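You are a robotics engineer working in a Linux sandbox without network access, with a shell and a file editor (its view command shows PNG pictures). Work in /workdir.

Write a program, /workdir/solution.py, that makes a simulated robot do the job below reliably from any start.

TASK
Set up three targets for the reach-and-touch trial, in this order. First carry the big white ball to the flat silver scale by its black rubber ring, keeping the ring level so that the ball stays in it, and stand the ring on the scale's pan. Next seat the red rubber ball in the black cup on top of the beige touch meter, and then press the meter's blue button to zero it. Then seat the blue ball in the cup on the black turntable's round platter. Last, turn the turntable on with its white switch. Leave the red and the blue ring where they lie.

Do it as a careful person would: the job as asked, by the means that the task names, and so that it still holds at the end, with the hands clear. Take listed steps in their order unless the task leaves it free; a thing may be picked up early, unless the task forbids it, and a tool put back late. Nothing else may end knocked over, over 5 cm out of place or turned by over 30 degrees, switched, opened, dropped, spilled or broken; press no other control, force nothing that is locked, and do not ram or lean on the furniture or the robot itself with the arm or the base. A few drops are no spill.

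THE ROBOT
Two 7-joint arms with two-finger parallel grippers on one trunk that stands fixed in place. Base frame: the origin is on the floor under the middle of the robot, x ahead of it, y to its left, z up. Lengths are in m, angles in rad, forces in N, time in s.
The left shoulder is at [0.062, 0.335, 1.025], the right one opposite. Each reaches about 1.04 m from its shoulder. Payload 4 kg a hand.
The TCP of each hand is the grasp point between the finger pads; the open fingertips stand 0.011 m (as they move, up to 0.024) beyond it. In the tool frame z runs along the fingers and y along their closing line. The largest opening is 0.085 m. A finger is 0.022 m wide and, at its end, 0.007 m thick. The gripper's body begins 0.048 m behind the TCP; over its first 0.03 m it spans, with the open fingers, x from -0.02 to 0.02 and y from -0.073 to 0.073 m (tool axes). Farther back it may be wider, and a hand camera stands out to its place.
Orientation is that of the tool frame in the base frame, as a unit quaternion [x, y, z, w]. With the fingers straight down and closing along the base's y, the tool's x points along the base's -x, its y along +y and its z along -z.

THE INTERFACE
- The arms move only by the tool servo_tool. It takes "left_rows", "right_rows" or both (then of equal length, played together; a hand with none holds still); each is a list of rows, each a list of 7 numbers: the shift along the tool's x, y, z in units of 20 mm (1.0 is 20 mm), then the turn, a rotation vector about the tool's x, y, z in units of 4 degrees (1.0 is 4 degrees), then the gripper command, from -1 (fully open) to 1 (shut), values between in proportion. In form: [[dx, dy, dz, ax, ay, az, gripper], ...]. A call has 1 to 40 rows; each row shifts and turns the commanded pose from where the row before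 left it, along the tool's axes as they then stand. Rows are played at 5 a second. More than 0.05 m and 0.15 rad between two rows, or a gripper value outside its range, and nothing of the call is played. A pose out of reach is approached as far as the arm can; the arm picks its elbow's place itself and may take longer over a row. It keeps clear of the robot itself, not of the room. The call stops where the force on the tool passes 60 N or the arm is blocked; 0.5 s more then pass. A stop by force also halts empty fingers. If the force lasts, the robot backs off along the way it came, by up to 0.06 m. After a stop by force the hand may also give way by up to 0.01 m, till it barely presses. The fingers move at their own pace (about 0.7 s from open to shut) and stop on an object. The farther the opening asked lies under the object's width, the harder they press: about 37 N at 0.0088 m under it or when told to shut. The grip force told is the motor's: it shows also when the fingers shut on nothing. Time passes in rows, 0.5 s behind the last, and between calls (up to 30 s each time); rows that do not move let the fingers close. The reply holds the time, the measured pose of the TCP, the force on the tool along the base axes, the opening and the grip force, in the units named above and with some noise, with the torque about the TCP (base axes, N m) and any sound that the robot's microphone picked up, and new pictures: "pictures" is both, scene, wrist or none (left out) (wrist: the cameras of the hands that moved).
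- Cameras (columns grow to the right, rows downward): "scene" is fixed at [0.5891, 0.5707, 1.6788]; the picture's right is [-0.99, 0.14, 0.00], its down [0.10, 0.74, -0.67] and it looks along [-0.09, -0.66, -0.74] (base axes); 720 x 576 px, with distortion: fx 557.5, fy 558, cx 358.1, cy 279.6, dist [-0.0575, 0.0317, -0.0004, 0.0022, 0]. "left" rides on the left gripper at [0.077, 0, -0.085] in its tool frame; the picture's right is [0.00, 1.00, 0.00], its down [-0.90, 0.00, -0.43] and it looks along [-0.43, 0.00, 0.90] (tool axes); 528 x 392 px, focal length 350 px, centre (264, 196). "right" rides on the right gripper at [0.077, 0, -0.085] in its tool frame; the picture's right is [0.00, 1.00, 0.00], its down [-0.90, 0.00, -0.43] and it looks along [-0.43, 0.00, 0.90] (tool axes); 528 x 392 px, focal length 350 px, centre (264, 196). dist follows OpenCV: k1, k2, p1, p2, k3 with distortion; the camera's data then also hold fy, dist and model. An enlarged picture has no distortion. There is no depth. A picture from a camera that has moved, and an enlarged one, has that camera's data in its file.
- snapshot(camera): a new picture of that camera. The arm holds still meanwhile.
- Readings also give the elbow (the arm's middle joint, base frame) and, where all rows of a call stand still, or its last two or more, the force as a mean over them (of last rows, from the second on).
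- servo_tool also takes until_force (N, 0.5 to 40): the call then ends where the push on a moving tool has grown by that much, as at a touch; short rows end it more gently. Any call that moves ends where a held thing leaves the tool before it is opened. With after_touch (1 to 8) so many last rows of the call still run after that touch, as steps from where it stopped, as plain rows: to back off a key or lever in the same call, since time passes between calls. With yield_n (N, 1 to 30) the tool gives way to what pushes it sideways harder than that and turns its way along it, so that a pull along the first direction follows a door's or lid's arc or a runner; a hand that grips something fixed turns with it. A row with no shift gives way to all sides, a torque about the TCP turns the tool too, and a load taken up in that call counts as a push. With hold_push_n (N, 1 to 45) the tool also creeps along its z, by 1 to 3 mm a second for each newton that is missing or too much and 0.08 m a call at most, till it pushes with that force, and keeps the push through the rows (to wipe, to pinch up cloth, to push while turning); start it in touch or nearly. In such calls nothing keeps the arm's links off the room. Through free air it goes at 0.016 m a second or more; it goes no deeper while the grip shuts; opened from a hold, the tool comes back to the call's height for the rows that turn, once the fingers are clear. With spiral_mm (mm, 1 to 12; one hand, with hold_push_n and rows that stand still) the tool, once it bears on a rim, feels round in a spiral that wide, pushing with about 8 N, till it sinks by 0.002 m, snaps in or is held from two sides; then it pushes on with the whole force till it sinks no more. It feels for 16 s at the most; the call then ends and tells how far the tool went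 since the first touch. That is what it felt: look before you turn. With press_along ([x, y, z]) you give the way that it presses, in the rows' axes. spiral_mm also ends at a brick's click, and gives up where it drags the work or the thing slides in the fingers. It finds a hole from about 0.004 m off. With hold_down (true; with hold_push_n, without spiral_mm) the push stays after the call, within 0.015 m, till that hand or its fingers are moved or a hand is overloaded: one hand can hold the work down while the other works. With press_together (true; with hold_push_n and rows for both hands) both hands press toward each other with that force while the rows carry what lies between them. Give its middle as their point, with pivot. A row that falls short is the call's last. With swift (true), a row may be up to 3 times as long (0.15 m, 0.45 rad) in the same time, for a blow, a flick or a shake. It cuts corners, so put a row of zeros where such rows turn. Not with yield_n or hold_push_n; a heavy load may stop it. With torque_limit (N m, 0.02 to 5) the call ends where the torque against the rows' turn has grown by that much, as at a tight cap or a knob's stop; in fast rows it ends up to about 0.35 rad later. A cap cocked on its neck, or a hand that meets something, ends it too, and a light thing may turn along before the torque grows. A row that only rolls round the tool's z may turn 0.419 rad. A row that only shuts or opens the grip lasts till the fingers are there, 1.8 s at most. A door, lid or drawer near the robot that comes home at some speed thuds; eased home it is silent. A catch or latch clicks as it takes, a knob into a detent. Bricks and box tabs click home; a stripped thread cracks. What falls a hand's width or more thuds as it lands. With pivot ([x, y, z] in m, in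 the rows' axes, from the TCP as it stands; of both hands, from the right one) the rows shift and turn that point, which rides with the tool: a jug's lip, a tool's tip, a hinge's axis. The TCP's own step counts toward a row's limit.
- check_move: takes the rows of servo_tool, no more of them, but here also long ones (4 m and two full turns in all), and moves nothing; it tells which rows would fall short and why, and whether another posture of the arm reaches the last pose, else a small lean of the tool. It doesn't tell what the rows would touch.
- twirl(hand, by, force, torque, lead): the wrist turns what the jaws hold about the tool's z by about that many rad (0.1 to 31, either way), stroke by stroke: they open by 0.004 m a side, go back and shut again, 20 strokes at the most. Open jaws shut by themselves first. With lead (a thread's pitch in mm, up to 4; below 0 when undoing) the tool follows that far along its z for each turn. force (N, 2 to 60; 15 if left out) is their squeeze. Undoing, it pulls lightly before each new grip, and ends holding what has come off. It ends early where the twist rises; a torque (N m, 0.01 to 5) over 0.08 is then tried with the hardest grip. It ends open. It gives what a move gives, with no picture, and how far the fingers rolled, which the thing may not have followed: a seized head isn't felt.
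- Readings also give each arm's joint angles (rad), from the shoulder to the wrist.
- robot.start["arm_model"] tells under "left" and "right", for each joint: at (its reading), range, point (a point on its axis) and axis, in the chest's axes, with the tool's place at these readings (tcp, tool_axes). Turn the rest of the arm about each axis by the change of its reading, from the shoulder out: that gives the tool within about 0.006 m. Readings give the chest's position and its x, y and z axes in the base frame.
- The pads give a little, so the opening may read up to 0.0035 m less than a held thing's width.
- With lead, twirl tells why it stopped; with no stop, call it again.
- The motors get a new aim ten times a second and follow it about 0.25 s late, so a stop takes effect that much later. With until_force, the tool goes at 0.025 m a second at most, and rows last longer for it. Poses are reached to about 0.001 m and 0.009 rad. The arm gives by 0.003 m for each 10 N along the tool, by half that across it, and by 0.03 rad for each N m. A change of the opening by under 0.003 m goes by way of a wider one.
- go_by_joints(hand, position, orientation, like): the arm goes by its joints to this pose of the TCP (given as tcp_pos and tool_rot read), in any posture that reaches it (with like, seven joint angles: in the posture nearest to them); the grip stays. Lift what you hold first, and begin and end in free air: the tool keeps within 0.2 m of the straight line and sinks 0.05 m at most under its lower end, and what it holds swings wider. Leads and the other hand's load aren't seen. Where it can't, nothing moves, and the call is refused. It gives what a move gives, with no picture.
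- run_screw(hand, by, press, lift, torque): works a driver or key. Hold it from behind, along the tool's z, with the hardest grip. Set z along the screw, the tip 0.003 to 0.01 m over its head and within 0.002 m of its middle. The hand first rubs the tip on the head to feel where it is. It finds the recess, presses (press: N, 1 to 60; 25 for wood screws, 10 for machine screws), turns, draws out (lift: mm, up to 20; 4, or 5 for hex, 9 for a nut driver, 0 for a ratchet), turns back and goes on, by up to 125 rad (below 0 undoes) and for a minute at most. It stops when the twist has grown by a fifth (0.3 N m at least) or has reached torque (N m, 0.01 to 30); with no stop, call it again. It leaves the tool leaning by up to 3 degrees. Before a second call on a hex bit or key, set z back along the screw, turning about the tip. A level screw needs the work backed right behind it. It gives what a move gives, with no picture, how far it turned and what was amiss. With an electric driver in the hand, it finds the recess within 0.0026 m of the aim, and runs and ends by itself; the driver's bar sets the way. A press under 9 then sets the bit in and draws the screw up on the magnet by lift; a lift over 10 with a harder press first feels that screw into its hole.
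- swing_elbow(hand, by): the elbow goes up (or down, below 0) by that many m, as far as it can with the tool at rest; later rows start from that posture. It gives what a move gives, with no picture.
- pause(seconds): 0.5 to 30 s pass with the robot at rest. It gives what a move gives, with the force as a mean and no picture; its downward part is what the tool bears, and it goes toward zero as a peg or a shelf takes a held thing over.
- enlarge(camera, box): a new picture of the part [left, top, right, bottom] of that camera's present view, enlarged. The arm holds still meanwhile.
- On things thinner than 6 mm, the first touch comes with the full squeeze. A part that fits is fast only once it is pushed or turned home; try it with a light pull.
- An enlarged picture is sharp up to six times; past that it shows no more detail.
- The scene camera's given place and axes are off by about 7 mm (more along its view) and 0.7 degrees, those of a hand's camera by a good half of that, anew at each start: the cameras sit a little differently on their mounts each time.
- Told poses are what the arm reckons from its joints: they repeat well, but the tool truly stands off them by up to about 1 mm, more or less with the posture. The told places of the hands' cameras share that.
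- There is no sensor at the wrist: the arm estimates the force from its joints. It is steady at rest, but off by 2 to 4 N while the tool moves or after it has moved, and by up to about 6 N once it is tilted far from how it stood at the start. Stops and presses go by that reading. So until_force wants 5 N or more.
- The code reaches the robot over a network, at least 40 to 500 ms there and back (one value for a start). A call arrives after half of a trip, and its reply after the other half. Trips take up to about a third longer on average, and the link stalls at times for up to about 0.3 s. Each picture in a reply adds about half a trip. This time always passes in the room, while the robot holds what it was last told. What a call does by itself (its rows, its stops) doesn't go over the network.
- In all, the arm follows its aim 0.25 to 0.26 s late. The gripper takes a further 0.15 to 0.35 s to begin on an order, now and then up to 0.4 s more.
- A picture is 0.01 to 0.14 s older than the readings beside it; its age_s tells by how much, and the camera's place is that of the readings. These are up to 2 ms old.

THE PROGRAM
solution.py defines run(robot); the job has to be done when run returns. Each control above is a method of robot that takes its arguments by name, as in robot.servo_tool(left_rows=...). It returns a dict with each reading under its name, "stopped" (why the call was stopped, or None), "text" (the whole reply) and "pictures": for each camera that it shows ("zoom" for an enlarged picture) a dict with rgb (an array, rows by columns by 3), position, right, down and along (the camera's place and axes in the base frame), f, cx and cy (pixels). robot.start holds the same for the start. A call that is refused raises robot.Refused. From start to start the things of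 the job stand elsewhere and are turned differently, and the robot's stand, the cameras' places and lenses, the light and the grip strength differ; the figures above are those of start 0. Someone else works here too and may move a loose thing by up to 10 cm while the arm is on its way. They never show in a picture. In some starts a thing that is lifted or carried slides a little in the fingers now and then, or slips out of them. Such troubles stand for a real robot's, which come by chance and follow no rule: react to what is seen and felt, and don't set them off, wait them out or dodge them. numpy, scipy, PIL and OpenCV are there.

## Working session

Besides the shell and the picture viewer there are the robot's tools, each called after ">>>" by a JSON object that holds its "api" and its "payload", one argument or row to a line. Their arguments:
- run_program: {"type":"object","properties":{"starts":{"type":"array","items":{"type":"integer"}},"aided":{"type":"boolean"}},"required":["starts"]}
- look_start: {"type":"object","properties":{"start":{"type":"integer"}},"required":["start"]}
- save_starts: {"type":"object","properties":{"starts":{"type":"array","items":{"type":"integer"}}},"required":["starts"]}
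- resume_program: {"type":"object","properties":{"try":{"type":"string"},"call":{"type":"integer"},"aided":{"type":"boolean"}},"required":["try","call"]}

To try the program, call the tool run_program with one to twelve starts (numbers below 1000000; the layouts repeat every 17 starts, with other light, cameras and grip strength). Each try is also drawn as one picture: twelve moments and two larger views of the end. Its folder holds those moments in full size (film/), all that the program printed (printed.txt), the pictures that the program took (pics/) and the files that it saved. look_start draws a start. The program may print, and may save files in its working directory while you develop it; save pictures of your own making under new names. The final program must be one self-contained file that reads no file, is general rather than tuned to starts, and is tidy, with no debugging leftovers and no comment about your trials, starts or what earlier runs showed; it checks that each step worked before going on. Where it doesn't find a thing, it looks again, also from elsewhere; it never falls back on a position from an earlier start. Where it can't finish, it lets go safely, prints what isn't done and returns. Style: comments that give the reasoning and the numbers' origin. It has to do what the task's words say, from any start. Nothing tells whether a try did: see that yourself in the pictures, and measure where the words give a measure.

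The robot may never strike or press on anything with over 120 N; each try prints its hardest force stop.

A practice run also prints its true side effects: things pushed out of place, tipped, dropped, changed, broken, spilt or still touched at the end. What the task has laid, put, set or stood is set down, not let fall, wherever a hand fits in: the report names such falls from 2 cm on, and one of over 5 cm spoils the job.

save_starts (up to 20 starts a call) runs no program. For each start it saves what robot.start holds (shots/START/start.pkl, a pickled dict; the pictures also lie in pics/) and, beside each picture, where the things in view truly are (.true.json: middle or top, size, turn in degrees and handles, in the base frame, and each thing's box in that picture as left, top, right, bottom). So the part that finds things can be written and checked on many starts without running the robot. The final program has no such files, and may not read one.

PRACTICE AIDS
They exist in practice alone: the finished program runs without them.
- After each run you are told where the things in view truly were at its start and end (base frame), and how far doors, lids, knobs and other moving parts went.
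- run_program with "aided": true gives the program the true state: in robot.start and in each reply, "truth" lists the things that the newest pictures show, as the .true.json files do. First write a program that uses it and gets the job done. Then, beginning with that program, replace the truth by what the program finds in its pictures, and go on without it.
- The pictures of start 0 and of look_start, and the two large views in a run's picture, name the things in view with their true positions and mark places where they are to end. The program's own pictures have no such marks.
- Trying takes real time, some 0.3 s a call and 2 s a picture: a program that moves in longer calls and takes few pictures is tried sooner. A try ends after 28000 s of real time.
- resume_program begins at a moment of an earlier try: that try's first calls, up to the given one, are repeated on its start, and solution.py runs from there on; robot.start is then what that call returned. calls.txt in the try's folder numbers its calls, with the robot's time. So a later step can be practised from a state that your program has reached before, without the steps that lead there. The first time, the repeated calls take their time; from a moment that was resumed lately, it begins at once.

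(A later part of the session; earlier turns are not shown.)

```bash
cd /workdir && head -c 29000 dev/p_job.py
```

```text
# ---------------------------------------------------------------------------- the job

TRIES = 4                           # of each step

# Where the cameras go, 0.48 m over the table, until all things are found. One picture
# covers about 0.5 by 0.7 m; together they cover all that the arms reach.
STATIONS = [("left", 0.68, 0.15), ("right", 0.66, -0.20), ("right", 0.41, -0.05),
            ("left", 0.41, 0.18), ("right", 0.46, -0.36), ("left", 0.46, 0.45),
            ("right", 0.74, -0.40), ("left", 0.74, 0.42), ("right", 0.56, 0.0)]

# The ball overhangs the ring, so the fingers come from the side, as flat as the box under
# the gripper allows. Their tips stop 6 mm short of the ring's middle: 3 mm farther they
# would squeeze the ball, 3 mm less and they would slip off the ring.
RING_PITCH, RING_SHORT = 26, 0.006
RING_SQUEEZE = 0.070                # 10 N or more on the 79 mm ring
RING_HELD = (0.0725, 0.0785)        # openings read on the ring; more is the ball
SKIM = 0.0008                       # the fingers' lower corners over the table
ON_PAN = 0.025                      # this near the pan's middle, the whole ring is on the pan

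# From the TCP to the middle of a gripped ball. The pads, which swing forward, are then centred
# on a small ball. The white one is wider than they open: their tips meet it at 0.0373 and
# hold it by friction, but pushed on much farther they would stay wedged on it.
DEPTH = {"white": 0.0362, "red": 0.0105, "blue": 0.0105}


def ring_pose(foot, yaw, short=RING_SHORT):
    """The pose that grips a ring standing at foot.

    The fingers are 22 mm wide, and their slanting tips meet the ring 13 mm over its foot.
    """
    axes = tool_axes(yaw, RING_PITCH)
    corner = foot + SKIM * UP - heading(yaw) * (short + 0.013 * np.tan(np.radians(RING_PITCH)))
    return Pose(corner + 0.011 * axes[:, 0] - fingertip(0.078) * axes[:, 2], axes)


class Job:
    def __init__(self, robot):
        self.robot = robot
        self.left, self.right = Hand(robot, "left"), Hand(robot, "right")
        self.known = {}                     # each thing as it was last seen
        self.ring = None                    # where the hand last left the black ring
        self.watch_yaws = cycle((-55, -80))

    def other(self, hand):
        return self.left if hand is self.right else self.right

    # ------------------------------------------------------------------------ finding

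    def floor_under(self, point):
        """The device that a ball at this place lies on, if any, and the height of its foot."""
        meter, turntable, scale = (self.known[name] for name in ("meter", "turntable", "scale"))

        def over(origin, yaw, middle, half):
            away = point - offset(origin, yaw, middle)
            return np.all(np.abs([away @ heading(yaw), away @ heading(yaw + 90)]) < half)

        floors = [(apart(point, meter.cup) < CUP_RADIUS, "meter", METER_SEAT),
                  (over(meter.cup, meter.yaw, METER_FROM_CUP, METER_HALF), "meter", METER_TOP),
                  (apart(point, turntable.cup) < CUP_RADIUS, "turntable", PLATTER_SEAT),
                  (apart(point, turntable.platter) < PLATTER_RADIUS, "turntable", PLATTER_TOP),
                  (over(turntable.platter, turntable.yaw, DECK_FROM_PLATTER, DECK_HALF),
                   "turntable", DECK_TOP),
                  (over(scale.middle, scale.yaw, [0, 0], SCALE_HALF), "scale", PAN_TOP)]
        return next(((name, z) for under, name, z in floors if under), (None, TABLE))

    def blocks(self, *but):
        """What stands on the table, for keeping clear of it; a device counts with its controls."""
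        blocks = []
        for name, thing in self.known.items():
            if name in ("meter", "turntable"):
                blocks.append(Block(thing.cup, 0, [0.036, 0.036], 0))
            if name in but:
                continue
            if name == "meter":
                top = offset(at_height(thing.cup, BUTTON_TOP), thing.yaw, METER_FROM_CUP)
                blocks.append(Block(top, thing.yaw, METER_HALF, 0))
            elif name == "turntable":
                top = offset(at_height(thing.platter, PLATTER_RIM), thing.yaw, DECK_FROM_PLATTER)
                blocks.append(Block(top, thing.yaw, DECK_HALF, 0))
            elif name == "scale":
                blocks.append(Block(thing.middle, thing.yaw, SCALE_HALF, 0))
            else:
                blocks += [Block(thing, 0, [0, 0], RADIUS[name]),
                           Block(at_height(thing, TABLE + RING_HEIGHT), 0, [0.035, 0.035], 0)]
        return blocks

    def find(self, name, view):
        """The named thing as this picture shows it, or None."""
        if name == "meter":
            return find_meter(view)
        if name == "turntable":
            return find_turntable(view)
        if name == "scale":
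            return find_scale(view, self.known.get("meter"))
        floor = self.floor_under(self.known[name])[1] if name in self.known else TABLE
        if name == "white":
            return find_white_ball(view, floor)
        return find_small_ball(view, name, floor)

    def survey(self, near=None):
        """Looks from one station after another, nearest first, until every thing has a place."""
        def missing():
            return [name for name in ("meter", "turntable", "scale", *RADIUS)
                    if name not in self.known]

        for side, x, y in sorted(STATIONS, key=lambda s: 0 if near is None else apart(s[1:], near)):
            if not missing():
                break
            hand = getattr(self, side)
            station = camera_pose(np.array([x, y, TABLE]), 0.48, 0)
            if apart(self.other(hand).pose.position, station.position) < 0.27:
                self.other(hand).park()
            hand.travel(station)
            view = hand.look()
            for name in missing():
                found = self.find(name, view)
                if found is not None:
                    self.known[name] = found
        if missing():
            raise Trouble("not found anywhere: " + ", ".join(missing()))

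    def look_closely(self, hand, name):
        """A view of a ball from straight above it.

        If the ball isn't there, the hand looks again turned, and then all over the table.
        """
        misses = 0
        for _ in range(7):
            last = self.known[name]
            view = hand.look_at(last, 0.28, 25 * (misses % 2))
            ball = self.find(name, view)
            if ball is None:
                misses += 1
                if misses % 2 == 0:
                    self.survey(near=self.known.pop(name))
                    self.other(hand).park()
                continue
            self.known[name] = ball
            if apart(ball, last) < 0.03 and self.floor_under(ball) == self.floor_under(last):
                return view
        raise Trouble(f"the {name} ball can't be made out from close by")

    def look_again(self, hand, name, sightings=None):
        """Makes sure that a ball is still in its place, and makes that place surer.

        With a list of earlier sightings, all of them together mend the camera's mount too.
        """
        view = hand.look()
        ball, last = self.find(name, view), self.known[name]
        if ball is None or apart(ball, last) > 0.02:
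            raise Trouble(f"the {name} ball isn't where it was")
        floor = self.floor_under(last)[1]
        if sightings is None:
            self.known[name] = view.slid(ball, floor + RADIUS[name])
        else:
            sightings.append((view, ball))
            self.known[name] = hand.calibrate(
                sightings, floor + (WHITE_ON_RING if name == "white" else RADIUS[name]))
        return self.known[name]

    def sight(self, hand, name):
        """Two sightings of a ball in its ring, with the hand turned between them."""
        sightings = [(self.look_closely(hand, name), self.known[name])]
        ball = self.known[name]
        turned = [camera_pose(ball, 0.22, hand.yaw_to(ball) + turn * hand.arm.mirror, slope)
                  for slope in (90, 75) for turn in (-50, 50, -30, 30)]
        hand.move(next((pose for pose in turned if hand.arm.ease(pose) > 0.25), hand.pose))
        self.look_again(hand, name, sightings)
        return sightings

    def find_things(self):
        """The cameras sit up to 1 cm off their told places, which each one has to learn."""
        self.survey()
        self.sight(self.right, "red")
        self.sight(self.left, "blue")

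    # ------------------------------------------------------------------------ handling

    def roomiest(self, hand, options, blocks):
        """Of options (drawback, pose, ...), the one with most room to things and joints' ends.

        2 cm and 0.4 rad are room enough, also where the hand comes and goes; with that much,
        the drawback decides.
        """
        def room(pose):
            return min(min(1, clearance(hand_spheres(there), blocks) / 0.02,
                           hand.arm.ease(there) / 0.4) for there in (pose, backed(pose, WITHDRAW)))

        best = max(options, key=lambda option: room(option[1]) - option[0])
        trace('ROOM', best[0], best[1].position, bearing(best[1].axes[:, 2]), room(best[1]))
        if room(best[1]) < 0.1:
            raise Trouble(f"there is no room for the {hand.side} hand")
        return best

    def pick_ball(self, hand, name):
        """Grips a ball from above, looking at it twice more on the way."""
        ball, radius = self.known[name], RADIUS[name]
        # A pitch of 72 puts the camera over the ball, where a ring doesn't shift its outline.
        options = [(abs(turn) / 3600 + (72 - pitch) / 100,
                    backed(Pose(ball, tool_axes(hand.yaw_to(ball) + turn, pitch)), DEPTH[name]))
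                   for turn in range(-90, 91, 15) for pitch in (72, 62, 52, 42)]
        pose = self.roomiest(hand, options, self.blocks(name, self.floor_under(ball)[0]))[1]
        hand.travel(hand.overhead(backed(pose, 0.07)))
        self.look_again(hand, name)
        hand.move(backed(pose, 0.07), 0.025)
        ball = self.look_again(hand, name)
        hand.move(backed(Pose(ball, pose.axes), DEPTH[name]), within=0.001, until_force=15)
        # Asking for 8 mm under its width gives nearly the full squeeze.
        width = min(2 * radius, OPEN)
        held = hand.take(name, ball, width - 0.008, (width - 0.004, width + 0.003))
        trace('PICK', name, ball, hand.load.middle, hand.reading("width"), hand.reading("grasp_force"))
        if not held:
            raise Trouble(f"the fingers get no hold on the {name} ball")

    def pose_to_put(self, hand, goal):
        """The pose that has the held ball at the goal, as steep as the arm easily reaches."""
        for pitch in range(72, 39, -4):
            axes = tool_axes(hand.yaw_to(goal), pitch)
            pose = Pose(goal - axes @ hand.load.middle, axes)
            if hand.arm.ease(shifted(pose, 0.04 * UP)) > 0.25:
                break
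        return pose

    def carry(self, hand, goal):
        """Lifts the load until it clears all things by 15 mm, and takes it to the goal."""
        start, blocks = hand.pose, self.blocks(hand.load.name)
        for z in np.arange(min(SAFE, max(start.position[2], goal.position[2])), SAFE + 0.01, 0.005):
            ends = [Pose(at_height(pose.position, z), pose.axes) for pose in (start, goal)]
            way = [between(*ends, share) for share in np.linspace(0, 1, 25)]
            if all(clearance(np.vstack([hand_spheres(pose), hand.load_at(pose)]), blocks) > 0.015
                   for pose in way):
                break
        trace('CARRY z', z)
        if z > start.position[2] + 0.002:
            hand.move(ends[0], 0.01)
        hand.move(ends[1], 0.02)

    def set_down(self, hand, pose, unsure):
        """Lowers the load until it bears, within `unsure` of the pose, and lets go."""
        hand.move(shifted(pose, (unsure + 0.008) * UP), 0.01, within=0.0015)
        # The force reading wanders, so a touch counts only where there is something to touch.
        for _ in range(4):
            touched = hand.feel(UP * (pose.position[2] - unsure - 0.004 - hand.pose.position[2]))
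            if not touched or hand.pose.position[2] < pose.position[2] + unsure:
                break
        trace('DOWN', touched, hand.pose.position - pose.position)
        if not touched:
            raise Trouble(f"nothing bears the {hand.side} hand's load")
        hand.release()

    def let_go(self):
        """Puts back whatever a hand still holds, and lifts both hands clear."""
        for hand in (self.left, self.right):
            try:
                if hand.holds():
                    if apart(hand.pose.position, hand.load.home.position) > 0.005:
                        self.carry(hand, shifted(hand.load.home, 0.02 * UP))
                    self.set_down(hand, hand.load.home, 0.008)
                elif hand.load is not None:
                    # A lost thing is looked for first where it fell.
                    name = hand.load.name
                    self.known[name] = at_height(hand.pose.position, self.known[name][2])
                    hand.release()
                elif hand.pose.position[2] < TABLE + 0.14:
                    hand.move(backed(hand.pose, WITHDRAW), 0.01)
                hand.rise()
                if hand.opening < OPEN:
                    hand.grip(OPEN)
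            except (Trouble, self.robot.Refused) as trouble:
                print(f"The {hand.side} hand isn't clear: {trouble}")

    # ------------------------------------------------------------------------ white ball

    def face_scale(self):
        """Posts the left camera by the scale, at another place each time."""
        self.left.travel(camera_pose(self.known["scale"].pan, 0.45, next(self.watch_yaws), 63))

    def watch_scale(self, *hidden):
        """The pan as the left camera sees it now, with the spheres that hide it left out."""
        view = self.left.look()
        view.hide([*hand_spheres(self.right.pose), *hidden])
        scale = find_scale(view, self.known["meter"], self.known.pop("scale"))
        if scale is None:
            raise Trouble("the scale isn't where it was")
        self.known["scale"] = scale
        return scale.pan

    def place_on_pan(self):
        """The ring's place on the pan, and the hand's yaw there.

        The hand stays on the right, out of the left camera's sight line. The pan is 6 cm
        wider than the ring, which may stand a little aside if that gives the hand room.
        """
        places = [(abs(yaw - 55) / 3600 + 25 * abs(aside),
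                   self.known["scale"].pan + aside * heading(yaw + 90), yaw)
                  for yaw in range(40, 116, 5) for aside in (-0.016, -0.008, 0, 0.008, 0.016)]
        return self.roomiest(self.right, [(drawback, ring_pose(foot, yaw), foot, yaw)
                                          for drawback, foot, yaw in places],
                             self.blocks("white", "scale"))[2:]

    def grip_ring(self, sightings):
        """Grips the ring under the white ball, and gives how far short of its middle."""
        hand = self.right
        device, floor = self.floor_under(self.known["white"])

        def look_again():
            return at_height(self.look_again(hand, "white", sightings), floor)

        # Near the yaw that it will have on the pan, the hand has little to turn on the way.
        foot = at_height(self.known["white"], floor)
        yaw = self.roomiest(hand, [(abs(yaw - 55) / 3600, ring_pose(foot, yaw), yaw)
                                   for yaw in range(-45, 116, 5)], self.blocks("white", device))[2]
        hand.travel(hand.overhead(ring_pose(foot, yaw, 0.06)))
        hand.move(shifted(ring_pose(look_again(), yaw, 0.06), 0.07 * UP), 0.025)
        # The grip's height must be right to a millimetre, so feel for the table beside the
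        # ring. Open fingers are shorter than gripping ones and touch it 2 mm lower.
        beside = ring_pose(look_again(), yaw, WITHDRAW)
        hand.move(shifted(beside, 0.004 * UP), until_force=15)
        touched = hand.feel(-0.011 * UP)
        level = touched * np.clip(hand.pose.position[2] - beside.position[2] + 0.002, -0.002, 0.002)
        trace('LEVEL', level)
        hand.move(shifted(beside, (level + 0.002) * UP))
        foot = look_again() + level * UP

        short = RING_SHORT
        for _ in range(4):
            hand.move(ring_pose(foot, yaw, short), 0.008, within=0.0007)
            held = hand.take("white", self.known["white"], RING_SQUEEZE, RING_HELD)
            trace('RING', short, hand.pose.position - ring_pose(foot, yaw, short).position, hand.reading("width"), hand.reading("grasp_force"))
            if held:
                return short
            short += 0.004 if hand.reading("width") > RING_HELD[1] else -0.003
            hand.grip(OPEN)
        raise Trouble("the fingers get no hold on the ring")

    def carry_ring(self, sightings):
        """The right camera sees little but the ball, so the left one watches the scale."""
        hand = self.right
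        pan = self.watch_scale()
        place = self.place_on_pan()
        short = self.grip_ring(sightings)

        def scale_stays():
            return apart(self.watch_scale(hand.load_at(hand.pose)), pan) < 0.01

        for _ in range(4):
            put = ring_pose(*place, short)
            self.carry(hand, shifted(put, 0.02 * UP))
            if scale_stays():
                hand.move(shifted(put, 0.02 * UP), 0.012)
                if scale_stays():
                    break
            pan, place = self.known["scale"].pan, self.place_on_pan()
        else:
            raise Trouble("the scale doesn't stay in its place")
        self.set_down(hand, put, 0.005)
        self.known["white"] = place[0] + WHITE_ON_RING * UP

    def put_ball_back(self):
        """If the ring lies empty where the hand left it, puts the white ball into it again."""
        hand = self.right
        self.left.park()
        top = at_height(self.ring, self.floor_under(self.ring)[1] + RING_HEIGHT)
        for turn in (0, 25):
            view = hand.look_at(top, 0.3, turn)
            rings = [ring for ring in find_round(view, top[2], RING_RADIUS, False, -1, top, 0.15)
                     if all(apart(ring, self.known[name]) > 0.04 for name in ("red", "blue"))]
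            if rings:
                break
        else:
            return
        floor = self.floor_under(rings[0])[1]
        self.ring = view.slid(rings[0], floor + RING_HEIGHT)
        trace('EMPTY RING', self.ring)
        self.look_closely(hand, "white")
        self.pick_ball(hand, "white")
        # Feeling for the seat would wedge the ball, so the hand stops 2 mm over it.
        seat = at_height(self.ring, floor + WHITE_ON_RING)
        put = self.pose_to_put(hand, seat + 0.002 * UP)
        self.carry(hand, shifted(put, 0.025 * UP))
        hand.move(put, within=0.001, until_force=10)
        hand.release()
        self.known["white"] = seat
        self.look_again(hand, "white")

    def weigh_white_ball(self):
        self.survey()
        if self.ring is not None:
            self.put_ball_back()
        if apart(self.known["white"], self.known["scale"].pan) > ON_PAN:
            sightings = self.sight(self.right, "white")
            self.face_scale()
            try:
                self.carry_ring(sightings)
            finally:
                self.ring = self.right.pose.position
        else:
            self.face_scale()
        self.right.rise()

        expected = self.known["white"]
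        pan = self.watch_scale([*expected, RADIUS["white"]])
        # Against the polished pan the ball's edge may be the brighter or the darker side.
        view = self.left.look()
        ball, support = fit_outline(view, view.light, expected, RADIUS["white"], True, 0,
                                    (0.25, 0.12, 0.06))
        trace('ONPAN', support, ball - expected, ball - pan)
        if support < 0.45 or abs(ball[2] - expected[2]) > 0.03:
            raise Trouble("the white ball isn't seen where it was put")
        self.known["white"] = view.slid(ball, expected[2])
        if apart(self.known["white"], pan) > ON_PAN:
            raise Trouble("the white ball isn't on the pan")

    # ------------------------------------------------------------------------ small balls

    def seat_ball(self, hand, name, device, rim, seat):
        radius = RADIUS[name]
        self.survey()
        self.other(hand).park()
        self.look_closely(hand, name)
        cup = self.known[device].cup
        if apart(self.known[name], cup) < 0.015:
            return
        self.pick_ball(hand, name)
        # 6 cm short of the cup, the camera sees it over the ball.
        put = self.pose_to_put(hand, at_height(cup, seat + radius))
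        self.carry(hand, shifted(put, 0.035 * UP - 0.06 * heading(hand.yaw_to(cup))))
        view, load = hand.look(), hand.load_at(hand.pose)
        ball, support = fit_outline(view, view.tint(name), load[:3], radius, True, 1,
                                    (0.35, 0.15, 0.06))
        view.hide([[*ball, load[3]]])
        cups = find_cups(view, rim, cup, 0.03)
        if support < 0.45 or not cups:
            raise Trouble(f"the {name} ball and its cup aren't both seen")
        # The ball may have slid in the fingers: the picture tells how far sideways, and the
        # touch will tell how far down.
        goal = at_height(cups[0], seat + radius)
        put = shifted(hand.pose, goal - view.slid(ball, load[2]))
        trace('CUP', cup, cups[0], ball - load[:3], support)
        hand.move(shifted(put, 0.035 * UP), 0.02)
        self.set_down(hand, put, 0.012)

        self.known[name] = goal
        hand.move(backed(hand.pose, 0.06))
        if apart(self.look_again(hand, name), goal) > 0.012:
            raise Trouble(f"the {name} ball isn't seen in the cup")
        trace('SEATED', self.known[name] - goal)

    def seat_red_ball(self):
        self.seat_ball(self.right, "red", "meter", METER_RIM, METER_SEAT)

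    def seat_blue_ball(self):
        self.seat_ball(self.left, "blue", "turntable", PLATTER_RIM, PLATTER_SEAT)

    # ------------------------------------------------------------------------ controls

    def zero_meter(self):
        hand, rough = self.right, self.known["meter"].button
        for turn in (0, 25, -25):
            buttons = [button for button in find_buttons(hand.look_at(rough, 0.24, turn))
                       if apart(button, rough) < 0.025]
            if buttons:
                break
        else:
            raise Trouble("the zero button isn't seen from close by")
        trace('BUTTON', rough, buttons)
        # The shut fingers lean a little, for reach. Their lowest edge, 11 mm off the tool's
        # axis, comes down 2 mm before the button's middle.
        axes = tool_axes(hand.yaw_to(rough), 78)
        touch = Pose(buttons[0] - fingertip(0) * axes[:, 2] + 0.009 * axes[:, 0], axes)
        hand.grip(0)
        hand.move(shifted(touch, 0.008 * UP), 0.02, within=0.0015)
        # The button sinks 4 mm under a few N and clicks near the bottom.
        hand.feel(-0.018 * UP, force=10)
        clicked = "click" in hand.reply["text"]
        trace('PRESS', clicked, hand.pose.position - touch.position)
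        hand.move(shifted(touch, 0.03 * UP))
        hand.grip(OPEN)
        if not clicked:
            raise Trouble("the zero button didn't click")

    def platter_turns(self):
        """Whether the blue ball goes round the platter's middle, as it does in its cup."""
        hand, platter = self.left, self.known["turntable"].platter
        views = [hand.look_at(platter, 0.32)]
        self.robot.pause(seconds=0.7)
        views.append(hand.look())
        balls = [find_small_ball(view, "blue", PLATTER_SEAT) for view in views]
        trace('TURNS', balls, platter)
        if any(ball is None or abs(apart(ball, platter) - CUP_ORBIT) > 0.02 for ball in balls):
            raise Trouble("the blue ball isn't seen on the platter")
        return apart(*balls) > 0.006

    def switch_on(self):
        hand, turntable = self.left, self.known["turntable"]
        for turn in (0, 25, -25):
            pivot = find_switch(hand.look_at(turntable.switch, 0.24, turn),
                                turntable.switch, turntable.yaw)
            if pivot is not None:
                break
        else:
            raise Trouble("the white switch isn't seen from close by")
        trace('SWITCH', turntable.switch, pivot)
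        # The lever leans 14 mm forward and stands 18 mm high. The shut fingers come down
        # 28 mm before its pivot, to 10 mm over the lid, and push it back.
        backward, axes = heading(turntable.yaw), tool_axes(turntable.yaw, 82)
        corner = pivot - 0.028 * backward + 0.01 * UP
        ready = Pose(corner - fingertip(0) * axes[:, 2] - 0.011 * axes[:, 0], axes)
        hand.grip(0)
        hand.move(shifted(ready, 0.03 * UP))
        hand.move(ready, within=0.0015, until_force=15)
        hand.feel(0.033 * backward, force=10)
        trace('PUSH', "click" in hand.reply["text"], hand.pose.position - ready.position)
        hand.move(shifted(ready, 0.01 * backward + 0.03 * UP), 0.015)
        hand.grip(OPEN)
        if not self.platter_turns():
            raise Trouble("the platter doesn't turn")
        hand.park()


def run(robot):
    job = Job(robot)
    steps = [("find the things", job.find_things),
             ("stand the white ball's ring on the scale", job.weigh_white_ball),
             ("seat the red ball on the meter", job.seat_red_ball),
             ("zero the meter", job.zero_meter),
             ("seat the blue ball on the turntable", job.seat_blue_ball),
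             ("switch the turntable on", job.switch_on)]
    for number, (name, step) in enumerate(steps):
        # Each try of a step begins with empty hands and a fresh look.
        for _ in range(TRIES):
            try:
                step()
                print(f"Done: {name}")
                break
            except (Trouble, robot.Refused) as trouble:
                print(f"Trying to {name}: {trouble}")
                job.let_go()
        else:
            print("Not done: " + "; ".join(name for name, _ in steps[number:]))
            return
```

```bash
cd /workdir && tail -c +29001 dev/p_job.py
```

```text
(no output)
```

>>> {"api": "run_program", "payload": {
  "starts": [101,105,110],
  "aided": true
}}

```text
start 101: the program ran to its end; ended at 222 s after 118 calls; force stops 0; side effects: none; picture: runs/014_start101/film.png
truly, at the start (base frame, m): rubber ball ring middle [0.71, -0.27, 0.857], turned -90.0 degrees; bench scale pan top [0.488, -0.083, 0.868], turned -90.0 degrees; red ball middle [0.52, -0.23, 0.88], turned -90.0 degrees; touch meter seat top [0.76, -0.02, 0.917], turned -90.0 degrees; zero button middle [0.629, -0.065, 0.909], slid to -0.0 (shut 0.0, open 0.004); blue ball middle [0.48, 0.23, 0.878], turned -90.0 degrees; turntable cup top [0.775, 0.195, 0.914], turned -90.0 degrees; turntable switch middle [0.622, 0.32, 0.905], turned to -25.0 degrees (shut -25.0, open 25.0); rubber ball ring middle [0.48, 0.23, 0.857], turned -90.0 degrees; speed dial middle [0.628, 0.17, 0.91], turned to -50.0 degrees (shut -50.0, open 50.0); touch meter switch middle [0.633, 0.028, 0.91], turned to 25.0 degrees (shut -25.0, open 25.0); bench scale middle [0.47, -0.083, 0.859], turned -90.0 degrees
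truly, at the end (base frame, m): rubber ball ring middle [0.488, -0.082, 0.875], turned -75.0 degrees; red ball middle [0.759, -0.021, 0.947], turned -109.0 degrees; touch meter seat top [0.76, -0.02, 0.917], turned -90.0 degrees; zero button middle [0.629, -0.065, 0.909], slid to -0.0 (shut 0.0, open 0.004); blue ball middle [0.812, 0.217, 0.941], turned -25.0 degrees; turntable cup top [0.815, 0.218, 0.914], turned -29.0 degrees; turntable switch middle [0.632, 0.32, 0.905], turned to 25.0 degrees (shut -25.0, open 25.0); touch probe middle [0.46, 0.426, 0.86], turned -90.0 degrees; roll timer switch middle [0.723, 0.505, 0.9], turned to -25.0 degrees (shut -25.0, open 25.0); reset button middle [0.73, 0.435, 0.899], slid to -0.0 (shut 0.0, open 0.004); rubber ball ring middle [0.52, -0.23, 0.857], turned -90.0 degrees; rubber ball ring middle [0.48, 0.23, 0.857], turned -90.0 degrees; speed dial middle [0.628, 0.17, 0.91], turned to -50.0 degrees (shut -50.0, open 50.0); turntable platter middle [0.782, 0.236, 0.906], turned to 781.4 degrees (shut 0.0, open 360.0); white ball middle [0.488, -0.082, 0.92], turned -70.0 degrees
truly, parts that move: zero button slides from 0 (shut) to 4 (open) mm: -0 at the start, -0 to 3.7 on the way, -0 at the end; turntable switch turns from -25 (shut) to 25 (open) degrees: -25 at the start, -25 to 25 on the way, 25 at the end; speed dial turns from -50 (shut) to 50 (open) degrees: -50 at the start, -50 to -50 on the way, -50 at the end; touch meter switch turns from -25 (shut) to 25 (open) degrees: 25 at the start, 25 to 25 on the way, 25 at the end; turntable platter turns from 0 (shut) to 360 (open) degrees: 0 at the start, 0 to 781.4 on the way, 781.4 at the end; touch meter cup slides from -1 (shut) to 6 (open) mm: 0 at the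 start, 0 to 1.5 on the way, 0.8 at the end; reset button slides from 0 (shut) to 4 (open) mm: -0 at the start, -0 to -0 on the way, -0 at the end; bench scale tare button slides from 0 (shut) to 2 (open) mm: -0 at the start, -0 to -0 on the way, -0 at the end

start 105: the program ran to its end; ended at 280 s after 130 calls; force stops 0; side effects: none; picture: runs/014_start105/film.png
truly, at the start (base frame, m): rubber ball ring middle [0.66, -0.27, 0.857], turned -90.0 degrees; bench scale pan top [0.438, 0.014, 0.868], turned -90.0 degrees; red ball middle [0.47, -0.23, 0.88], turned -90.0 degrees; touch meter seat top [0.71, -0.02, 0.917], turned -90.0 degrees; zero button middle [0.579, -0.065, 0.909], slid to -0.0 (shut 0.0, open 0.004); blue ball middle [0.43, 0.23, 0.878], turned -90.0 degrees; turntable cup top [0.725, 0.195, 0.914], turned -90.0 degrees; turntable switch middle [0.572, 0.32, 0.905], turned to -25.0 degrees (shut -25.0, open 25.0); rubber ball ring middle [0.43, 0.23, 0.857], turned -90.0 degrees; speed dial middle [0.578, 0.17, 0.91], turned to -50.0 degrees (shut -50.0, open 50.0); bench scale middle [0.42, 0.014, 0.859], turned -90.0 degrees; bench scale tare button middle [0.334, -0.041, 0.869], slid to -0.0 (shut 0.0, open 0.002); touch meter switch middle [0.583, 0.028, 0.91], turned to 25.0 degrees (shut -25.0, open 25.0)
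truly, at the end (base frame, m): rubber ball ring middle [0.442, 0.014, 0.875], turned -55.0 degrees; bench scale pan top [0.438, 0.014, 0.868], turned -90.0 degrees; red ball middle [0.711, -0.02, 0.947], turned -63.0 degrees; touch meter seat top [0.71, -0.02, 0.917], turned -90.0 degrees; zero button middle [0.579, -0.065, 0.909], slid to -0.0 (shut 0.0, open 0.004); blue ball middle [0.754, 0.276, 0.941], turned 94.0 degrees; turntable cup top [0.757, 0.272, 0.914], turned 46.0 degrees; turntable switch middle [0.582, 0.32, 0.905], turned to 25.0 degrees (shut -25.0, open 25.0); reset button middle [0.68, 0.435, 0.899], slid to -0.0 (shut 0.0, open 0.004); roll timer switch middle [0.673, 0.505, 0.9], turned to -25.0 degrees (shut -25.0, open 25.0); wooden ball middle [0.602, 0.649, 0.879], turned -90.0 degrees; touch probe middle [0.41, 0.523, 0.86], turned -90.0 degrees; turntable platter middle [0.73, 0.245, 0.906], turned to 855.5 degrees (shut 0.0, open 360.0); speed dial middle [0.578, 0.17, 0.91], turned to -50.0 degrees (shut -50.0, open 50.0); rubber ball ring middle [0.47, -0.23, 0.857], turned -90.0 degrees; rubber ball ring middle [0.43, 0.23, 0.857], turned -90.0 degrees
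truly, parts that move: zero button slides from 0 (shut) to 4 (open) mm: -0 at the start, -0 to 4 on the way, -0 at the end; turntable switch turns from -25 (shut) to 25 (open) degrees: -25 at the start, -25 to 25 on the way, 25 at the end; speed dial turns from -50 (shut) to 50 (open) degrees: -50 at the start, -50 to -50 on the way, -50 at the end; bench scale tare button slides from 0 (shut) to 2 (open) mm: -0 at the start, -0 to -0 on the way, -0 at the end; touch meter switch turns from -25 (shut) to 25 (open) degrees: 25 at the start, 25 to 25 on the way, 25 at the end; turntable platter turns from 0 (shut) to 360 (open) degrees: 0 at the start, 0 to 855.5 on the way, 855.5 at the end; touch meter cup slides from -1 (shut) to 6 (open) mm: 0 at the start, 0 to 2.7 on the way, 0.8 at the end; roll timer switch turns from -25 (shut) to 25 (open) degrees: -25 at the start, -25 to -25 on the way, -25 at the end

start 110: the program ran to its end; ended at 252 s after 121 calls; force stops 0; side effects: none; picture: runs/014_start110/film.png
truly, at the start (base frame, m): rubber ball ring middle [0.71, -0.32, 0.857], turned -90.0 degrees; bench scale pan top [0.488, 0.008, 0.868], turned -90.0 degrees; red ball middle [0.52, -0.28, 0.88], turned -90.0 degrees; touch meter seat top [0.76, -0.07, 0.917], turned -90.0 degrees; zero button middle [0.629, -0.115, 0.909], slid to -0.0 (shut 0.0, open 0.004); blue ball middle [0.48, 0.18, 0.878], turned -90.0 degrees; turntable cup top [0.775, 0.145, 0.914], turned -90.0 degrees; turntable switch middle [0.622, 0.27, 0.905], turned to -25.0 degrees (shut -25.0, open 25.0); rubber ball ring middle [0.48, 0.18, 0.857], turned -90.0 degrees; speed dial middle [0.628, 0.12, 0.91], turned to -50.0 degrees (shut -50.0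, open 50.0); bench scale middle [0.47, 0.008, 0.859], turned -90.0 degrees; bench scale tare button middle [0.384, -0.047, 0.869], slid to -0.0 (shut 0.0, open 0.002); touch meter switch middle [0.633, -0.022, 0.91], turned to 25.0 degrees (shut -25.0, open 25.0); turntable platter middle [0.775, 0.182, 0.906], turned to 0.0 degrees (shut 0.0, open 360.0)
truly, at the end (base frame, m): rubber ball ring middle [0.488, 0.009, 0.875], turned -65.0 degrees; red ball middle [0.76, -0.07, 0.947], turned -75.0 degrees; touch meter seat top [0.76, -0.07, 0.917], turned -90.0 degrees; zero button middle [0.629, -0.115, 0.909], slid to -0.0 (shut 0.0, open 0.004); blue ball middle [0.774, 0.236, 0.941], turned 91.0 degrees; turntable cup top [0.778, 0.235, 0.914], turned 86.0 degrees; turntable switch middle [0.632, 0.27, 0.905], turned to 25.0 degrees (shut -25.0, open 25.0); roll timer switch middle [0.723, 0.455, 0.9], turned to -25.0 degrees (shut -25.0, open 25.0); reset button middle [0.73, 0.385, 0.899], slid to -0.0 (shut 0.0, open 0.004); touch probe middle [0.46, 0.517, 0.86], turned -90.0 degrees; rubber ball ring middle [0.52, -0.28, 0.857], turned -90.0 degrees; rubber ball ring middle [0.48, 0.18, 0.857], turned -90.0 degrees; speed dial middle [0.628, 0.12, 0.91], turned to -50.0 degrees (shut -50.0, open 50.0); turntable platter middle [0.776, 0.198, 0.906], turned to 895.6 degrees (shut 0.0, open 360.0)
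truly, parts that move: zero button slides from 0 (shut) to 4 (open) mm: -0 at the start, -0 to 4 on the way, -0 at the end; turntable switch turns from -25 (shut) to 25 (open) degrees: -25 at the start, -25 to 25 on the way, 25 at the end; speed dial turns from -50 (shut) to 50 (open) degrees: -50 at the start, -50 to -50 on the way, -50 at the end; bench scale tare button slides from 0 (shut) to 2 (open) mm: -0 at the start, -0 to -0 on the way, -0 at the end; touch meter switch turns from -25 (shut) to 25 (open) degrees: 25 at the start, 25 to 25 on the way, 25 at the end; turntable platter turns from 0 (shut) to 360 (open) degrees: 0 at the start, 0 to 895.6 on the way, 895.6 at the end; touch meter cup slides from -1 (shut) to 6 (open) mm: 0 at the start, 0 to 2.6 on the way, 0.8 at the end; roll timer switch turns from -25 (shut) to 25 (open) degrees: -25 at the start, -25 to -25 on the way, -25 at the end
```

```bash
cd /workdir && for s in 101 105 110; do echo == $s; grep -E '^(SCALE|CAL|ROOM|LEVEL|RING|CARRY|DOWN|ONPAN|EMPTY|PICK|CUP|SEATED|BUTTON|PRESS|SWITCH|PUSH|TURNS|Done|Trying|Not|The|      truth)' runs/014_start$s/log.txt | cut -c1-170; done
```

```text
== 101
SCALE 0.65 [ 0.4749 -0.0862  0.868 ] 0
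SCALE 0.88 [ 0.4687 -0.0841  0.868 ] 0
CAL [ 0.52   -0.2307  0.88  ] [ 0.0009 -0.0006  0.      0.0006  0.0006 -0.    ] 0.1
CAL [0.4789 0.2302 0.878 ] [-0.001   0.0001  0.      0.0001 -0.0008  0.    ] 0.1
Done: find the things
CAL [ 0.7096 -0.2702  0.9019] [ 0.0008 -0.0001 -0.0024  0.0002  0.0006 -0.    ] 0.1
SCALE 0.83 [ 0.4687 -0.0821  0.868 ] 0
ROOM 0.004166666666666667 [ 0.4799 -0.1008  0.8847] 70.0 0.5082985512212754
ROOM 0.0 [ 0.6982 -0.2864  0.8667] 54.99999999999999 1
CAL [ 0.7096 -0.2701  0.902 ] [ 0.0008  0.     -0.0023  0.0003  0.0004  0.    ] 0.2
CAL [ 0.7096 -0.2701  0.902 ] [ 0.0007  0.0001 -0.0022  0.0006  0.0006 -0.0002] 0.2
LEVEL 0.000492989253187635
CAL [ 0.7096 -0.2701  0.9019] [ 0.0008  0.0002 -0.0026  0.0012  0.0001  0.    ] 0.4
      truth white ball [ 0.71  -0.27   0.902] -> [ 0.712 -0.267  0.905]
RING 0.006 [ 0.0004 -0.0003  0.0002] 0.0748 10.0
CARRY z 0.9297070107468124
      truth white ball [ 0.712 -0.267  0.905] -> [ 0.713 -0.267  0.968]
      truth white ball [ 0.713 -0.267  0.968] -> [ 0.487 -0.079  0.967]
SCALE 0.69 [ 0.4667 -0.0821  0.868 ] 0
      truth white ball [ 0.487 -0.079  0.967] -> [ 0.488 -0.078  0.942]
SCALE 0.75 [ 0.4686 -0.0842  0.868 ] -2
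      truth white ball [ 0.488 -0.078  0.941] -> [ 0.488 -0.078  0.935]
      truth white ball [ 0.488 -0.078  0.935] -> [ 0.489 -0.079  0.923]
DOWN True [ 0.0005 -0.0003  0.0009]
      truth white ball [ 0.489 -0.079  0.923] -> [ 0.488 -0.082  0.92 ]
SCALE 0.82 [ 0.4686 -0.0842  0.868 ] -2
ONPAN 0.8611111111111112 [ 0.0006 -0.0024 -0.0036] [0.0007 0.0003 0.0484]
Done: stand the white ball's ring on the scale
ROOM 0.008333333333333333 [ 0.5172 -0.2327  0.89  ] 42.82798502442477 1
PICK red [ 0.5196 -0.2296  0.88  ] [-0.0004 -0.0002  0.0101] 0.0595 21.5
CARRY z 0.9904860840461723
      truth red ball [ 0.52 -0.23  0.88] -> [ 0.52  -0.231  0.981]
      truth red ball [ 0.52  -0.231  0.981] -> [ 0.702 -0.048  0.978]
CUP [ 0.7587 -0.0227  0.925 ] [ 0.7598 -0.0194  0.925 ] [-0.0027 -0.0006 -0.0045] 0.8194444444444444
      truth red ball [ 0.702 -0.048  0.978] -> [ 0.759 -0.021  0.98 ]
      truth red ball [ 0.759 -0.021  0.98 ] -> [ 0.76  -0.021  0.965]
      truth red ball [ 0.76  -0.021  0.965] -> [ 0.759 -0.021  0.946]
DOWN True [-0.0006  0.0003  0.0013]
SEATED [-0.0011 -0.001   0.    ]
Done: seat the red ball on the meter
BUTTON [ 0.6294 -0.0677  0.913 ] [array([ 0.6284, -0.0647,  0.913 ])]
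PRESS True [ 0.0006 -0.0005 -0.0041]
Done: zero the meter
ROOM 0.0 [0.4762 0.2307 0.888 ] -14.09734291277817 1
PICK blue [0.4787 0.2304 0.878 ] [0.0006 0.0005 0.0109] 0.0558 22.2
CARRY z 0.9862325856175568
      truth blue ball [0.48  0.23  0.878] -> [0.48  0.23  0.977]
      truth blue ball [0.48  0.23  0.977] -> [0.711 0.206 0.973]
CUP [0.7738 0.1919 0.922 ] [0.7735 0.1956 0.922 ] [-0.0061  0.0023 -0.009 ] 0.75
      truth blue ball [0.711 0.206 0.973] -> [0.772 0.195 0.973]
      truth blue ball [0.772 0.195 0.973] -> [0.772 0.196 0.959]
      truth blue ball [0.772 0.196 0.959] -> [0.772 0.196 0.941]
DOWN True [0.0002 0.0008 0.0026]
SEATED [-0.0026  0.0005  0.    ]
Done: seat the blue ball on the turntable
SWITCH [0.6275 0.3184 0.896 ] [0.627  0.3203 0.896 ]
      truth blue ball [0.772 0.196 0.941] -> [0.816 0.256 0.941]
PUSH True [ 0.0299 -0.0004  0.0008]
      truth blue ball [0.816 0.256 0.941] -> [0.774 0.284 0.941]
      truth blue ball [0.774 0.284 0.941] -> [0.743 0.27  0.941]
      truth blue ball [0.743 0.27  0.941] -> [0.755 0.201 0.941]
      truth blue ball [0.755 0.201 0.941] -> [0.817 0.225 0.941]
      truth blue ball [0.817 0.225 0.941] -> [0.789 0.282 0.941]
      truth blue ball [0.789 0.282 0.941] -> [0.786 0.283 0.941]
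      truth blue ball [0.786 0.283 0.941] -> [0.736 0.26  0.941]
      truth blue ball [0.736 0.26  0.941] -> [0.734 0.257 0.941]
TURNS [array([0.7873, 0.2816, 0.941 ]), array([0.734 , 0.2572, 0.941 ])] [0.7744 0.2365 0.906 ]
      truth blue ball [0.734 0.257 0.941] -> [0.812 0.215 0.941]
Done: switch the turntable on
== 105
SCALE 0.78 [0.4286 0.0199 0.868 ] 0
CAL [ 0.4699 -0.2286  0.88  ] [ 0.0008  0.0017  0.     -0.0011  0.0009 -0.    ] 0.2
CAL [0.4312 0.2325 0.878 ] [-0.002  -0.0039  0.      0.0032 -0.0008 -0.0002] 1.0
Done: find the things
CAL [ 0.6602 -0.2702  0.9017] [ 0.001   0.0011 -0.0113 -0.0006  0.0009 -0.    ] 2.1
SCALE 0.86 [0.4246 0.0139 0.868 ] 0
ROOM 0.009722222222222222 [ 0.4426 -0.006   0.8847] 90.0 1
ROOM 0.0 [ 0.6488 -0.2865  0.8667] 54.99999999999999 1
CAL [ 0.6595 -0.2707  0.9015] [ 0.0015  0.0012 -0.0113 -0.0017  0.0018 -0.0024] 2.8
CAL [ 0.6605 -0.2711  0.9014] [ 0.0002 -0.0004 -0.0121 -0.0044  0.0072 -0.0056] 5.0
LEVEL -0.0010070107468123108
CAL [ 0.6607 -0.2712  0.9014] [-0.0004 -0.0008 -0.0128 -0.0048  0.0096 -0.0069] 6.1
      truth white ball [ 0.66  -0.27   0.902] -> [ 0.663 -0.267  0.905]
RING 0.006 [-0.     -0.0002  0.0002] 0.0752 9.5
CARRY z 0.9447070107468124
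      truth white ball [ 0.663 -0.267  0.905] -> [ 0.662 -0.267  0.983]
      truth white ball [ 0.662 -0.267  0.983] -> [0.44  0.017 0.984]
SCALE 0.76 [0.4226 0.0159 0.868 ] 0
      truth white ball [0.441 0.017 0.985] -> [0.442 0.019 0.943]
SCALE 0.75 [0.4225 0.0139 0.868 ] -2
      truth white ball [0.442 0.019 0.943] -> [0.442 0.018 0.937]
      truth white ball [0.442 0.018 0.937] -> [0.442 0.018 0.923]
DOWN True [ 0.0002 -0.0003 -0.0005]
      truth white ball [0.442 0.018 0.923] -> [0.442 0.014 0.92 ]
SCALE 0.82 [0.4245 0.0139 0.868 ] 0
ONPAN 0.9583333333333334 [-0.0002  0.0043  0.0078] [-0.0001  0.0043  0.0598]
Done: stand the white ball's ring on the scale
ROOM 0.004166666666666667 [ 0.4677 -0.2299  0.89  ] -0.6173216047784287 1
PICK red [ 0.4713 -0.2302  0.88  ] [-0.0001 -0.0009  0.0106] 0.0597 19.7
CARRY z 0.9910960615422615
      truth red ball [ 0.47 -0.23  0.88] -> [ 0.469 -0.23   0.98 ]
      truth red ball [ 0.469 -0.23   0.98 ] -> [ 0.652 -0.044  0.981]
CUP [ 0.7077 -0.0175  0.925 ] [ 0.7121 -0.0212  0.925 ] [ 0.0002 -0.0009 -0.0009] 0.8611111111111112
      truth red ball [ 0.652 -0.044  0.982] -> [ 0.71  -0.019  0.981]
      truth red ball [ 0.71  -0.019  0.981] -> [ 0.711 -0.021  0.966]
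      truth red ball [ 0.711 -0.021  0.966] -> [ 0.711 -0.02   0.945]
DOWN True [ 0.0003  0.0002 -0.0012]
SEATED [-0.      0.0001  0.    ]
Done: seat the red ball on the meter
BUTTON [ 0.5798 -0.0585  0.913 ] [array([ 0.5809, -0.0655,  0.913 ])]
PRESS True [ 0.0003 -0.0012 -0.0049]
Done: zero the meter
ROOM 0.0125 [0.4303 0.2352 0.888 ] -60.47246723727227 0.9978420547199218
PICK blue [0.4323 0.2311 0.878 ] [0.0004 0.0004 0.0105] 0.0557 19.0
CARRY z 0.9859057955955963
      truth blue ball [0.432 0.231 0.878] -> [0.432 0.231 0.976]
      truth blue ball [0.432 0.231 0.976] -> [0.664 0.208 0.974]
CUP [0.7231 0.1969 0.922 ] [0.7295 0.1971 0.922 ] [0.0017 0.0021 0.0082] 0.8928571428571429
      truth blue ball [0.663 0.208 0.974] -> [0.731 0.194 0.975]
      truth blue ball [0.731 0.194 0.975] -> [0.73  0.194 0.961]
      truth blue ball [0.73  0.194 0.961] -> [0.73  0.194 0.941]
DOWN True [-0.0005  0.      0.0011]
SEATED [ 0.0024 -0.0009  0.    ]
Done: seat the blue ball on the turntable
SWITCH [0.5755 0.3238 0.896 ] [0.5794 0.322  0.896 ]
      truth blue ball [0.73  0.194 0.941] -> [0.761 0.269 0.941]
PUSH True [0.0283 0.0003 0.0015]
      truth blue ball [0.761 0.269 0.941] -> [0.702 0.28  0.941]
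      truth blue ball [0.702 0.28  0.941] -> [0.692 0.208 0.941]
      truth blue ball [0.692 0.208 0.941] -> [0.767 0.22  0.941]
      truth blue ball [0.767 0.22  0.941] -> [0.708 0.283 0.941]
      truth blue ball [0.708 0.283 0.941] -> [0.698 0.278 0.941]
      truth blue ball [0.698 0.278 0.941] -> [0.689 0.21  0.941]
      truth blue ball [0.689 0.21  0.941] -> [0.697 0.203 0.941]
TURNS [array([0.7006, 0.2833, 0.941 ]), array([0.6957, 0.205 , 0.941 ])] [0.7231 0.2432 0.906 ]
      truth blue ball [0.697 0.203 0.941] -> [0.759 0.272 0.941]
Done: switch the turntable on
== 110
SCALE 0.64 [0.4646 0.022  0.868 ] 2
SCALE 0.5 [ 0.5842 -0.0034  0.868 ] 0
SCALE 0.87 [0.4705 0.0098 0.868 ] 0
CAL [ 0.5184 -0.2791  0.88  ] [ 0.0037  0.0012  0.     -0.0002  0.0029 -0.    ] 0.8
CAL [0.4792 0.1809 0.878 ] [ 0.0061 -0.0006  0.0001 -0.0007  0.0046  0.    ] 2.0
Done: find the things
CAL [ 0.709  -0.3194  0.902 ] [ 0.0039  0.001   0.0001  0.0001  0.0031 -0.0001] 0.9
SCALE 0.87 [0.4685 0.0078 0.868 ] 0
ROOM 0.006944444444444444 [ 0.483  -0.0117  0.8847] 80.0 1
ROOM 0.0 [ 0.6976 -0.3356  0.8667] 54.99999999999999 1
CAL [ 0.7088 -0.3192  0.9021] [ 0.004   0.0011 -0.0001 -0.0002  0.0027 -0.0003] 0.9
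CAL [ 0.7086 -0.3195  0.902 ] [ 0.0047  0.0004 -0.0001 -0.003   0.0013  0.0011] 1.3
LEVEL -0.0
CAL [ 0.7086 -0.3196  0.9019] [ 0.0048  0.0001 -0.0001 -0.0044  0.0009  0.0015] 1.6
      truth white ball [ 0.71  -0.32   0.902] -> [ 0.712 -0.317  0.905]
RING 0.006 [ 0.0002 -0.0001  0.0002] 0.0745 18.6
CARRY z 0.9497070107468124
      truth white ball [ 0.712 -0.317  0.905] -> [ 0.712 -0.316  0.988]
      truth white ball [ 0.712 -0.316  0.988] -> [0.487 0.012 0.988]
SCALE 0.72 [0.4685 0.0078 0.868 ] -2
      truth white ball [0.487 0.012 0.988] -> [0.488 0.013 0.942]
SCALE 0.74 [0.4685 0.0058 0.868 ] 0
      truth white ball [0.488 0.013 0.942] -> [0.489 0.012 0.936]
      truth white ball [0.489 0.012 0.936] -> [0.489 0.012 0.923]
DOWN True [ 0.0003 -0.0007 -0.0003]
      truth white ball [0.489 0.012 0.923] -> [0.488 0.009 0.92 ]
SCALE 0.81 [0.4705 0.0058 0.868 ] 0
ONPAN 0.9444444444444444 [-0.0006  0.0037  0.0063] [-0.0026  0.0057  0.0583]
Done: stand the white ball's ring on the scale
ROOM 0.0 [ 0.515  -0.2804  0.89  ] 6.719156383148039 1
PICK red [ 0.5182 -0.2794  0.88  ] [ 0.0006 -0.0002  0.0109] 0.0597 38.4
CARRY z 0.9911985167944662
      truth red ball [ 0.52  -0.279  0.88 ] -> [ 0.52  -0.279  0.98 ]
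      truth red ball [ 0.52  -0.279  0.98 ] -> [ 0.706 -0.083  0.98 ]
CUP [ 0.7596 -0.0605  0.925 ] [ 0.7588 -0.0696  0.925 ] [ 0.      0.0004 -0.0015] 0.8852459016393442
      truth red ball [ 0.706 -0.083  0.98 ] -> [ 0.759 -0.07   0.981]
      truth red ball [ 0.759 -0.07   0.981] -> [ 0.76  -0.071  0.966]
      truth red ball [ 0.76  -0.071  0.966] -> [ 0.76  -0.07   0.945]
DOWN True [-0.0001 -0.0002 -0.0012]
SEATED [-0.0004 -0.0002  0.    ]
Done: seat the red ball on the meter
BUTTON [ 0.6279 -0.1105  0.913 ] [array([ 0.6282, -0.1151,  0.913 ])]
PRESS True [ 0.0008 -0.0009 -0.0053]
Done: zero the meter
ROOM 0.0 [0.477  0.1821 0.888 ] -20.17733983922628 1
PICK blue [0.4797 0.1821 0.878 ] [ 0.0002 -0.0002  0.0101] 0.0555 37.9
CARRY z 0.9855155254516226
      truth blue ball [0.481 0.182 0.878] -> [0.481 0.182 0.976]
      truth blue ball [0.481 0.182 0.976] -> [0.719 0.166 0.975]
CUP [0.7766 0.153  0.922 ] [0.7768 0.1466 0.922 ] [0.0009 0.0019 0.0067] 0.8113207547169812
      truth blue ball [0.719 0.166 0.975] -> [0.779 0.144 0.975]
      truth blue ball [0.779 0.144 0.975] -> [0.78  0.143 0.961]
      truth blue ball [0.78  0.143 0.961] -> [0.78  0.143 0.941]
DOWN True [0.0005 0.0002 0.0007]
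SEATED [ 0.0032 -0.0015  0.    ]
Done: seat the blue ball on the turntable
SWITCH [0.6289 0.2789 0.896 ] [0.6269 0.2711 0.896 ]
      truth blue ball [0.78  0.143 0.941] -> [0.813 0.216 0.941]
PUSH True [0.0302 0.0013 0.0006]
      truth blue ball [0.813 0.216 0.941] -> [0.757 0.233 0.941]
      truth blue ball [0.757 0.233 0.941] -> [0.73  0.2   0.941]
      truth blue ball [0.73  0.2   0.941] -> [0.783 0.144 0.941]
      truth blue ball [0.783 0.144 0.941] -> [0.815 0.214 0.941]
      truth blue ball [0.815 0.214 0.941] -> [0.739 0.219 0.941]
      truth blue ball [0.739 0.219 0.941] -> [0.733 0.211 0.941]
      truth blue ball [0.733 0.211 0.941] -> [0.753 0.149 0.941]
      truth blue ball [0.753 0.149 0.941] -> [0.762 0.145 0.941]
TURNS [array([0.7323, 0.2145, 0.941 ]), array([0.7596, 0.144 , 0.941 ])] [0.7769 0.1989 0.906 ]
      truth blue ball [0.762 0.145 0.941] -> [0.779 0.236 0.941]
Done: switch the turntable on
```

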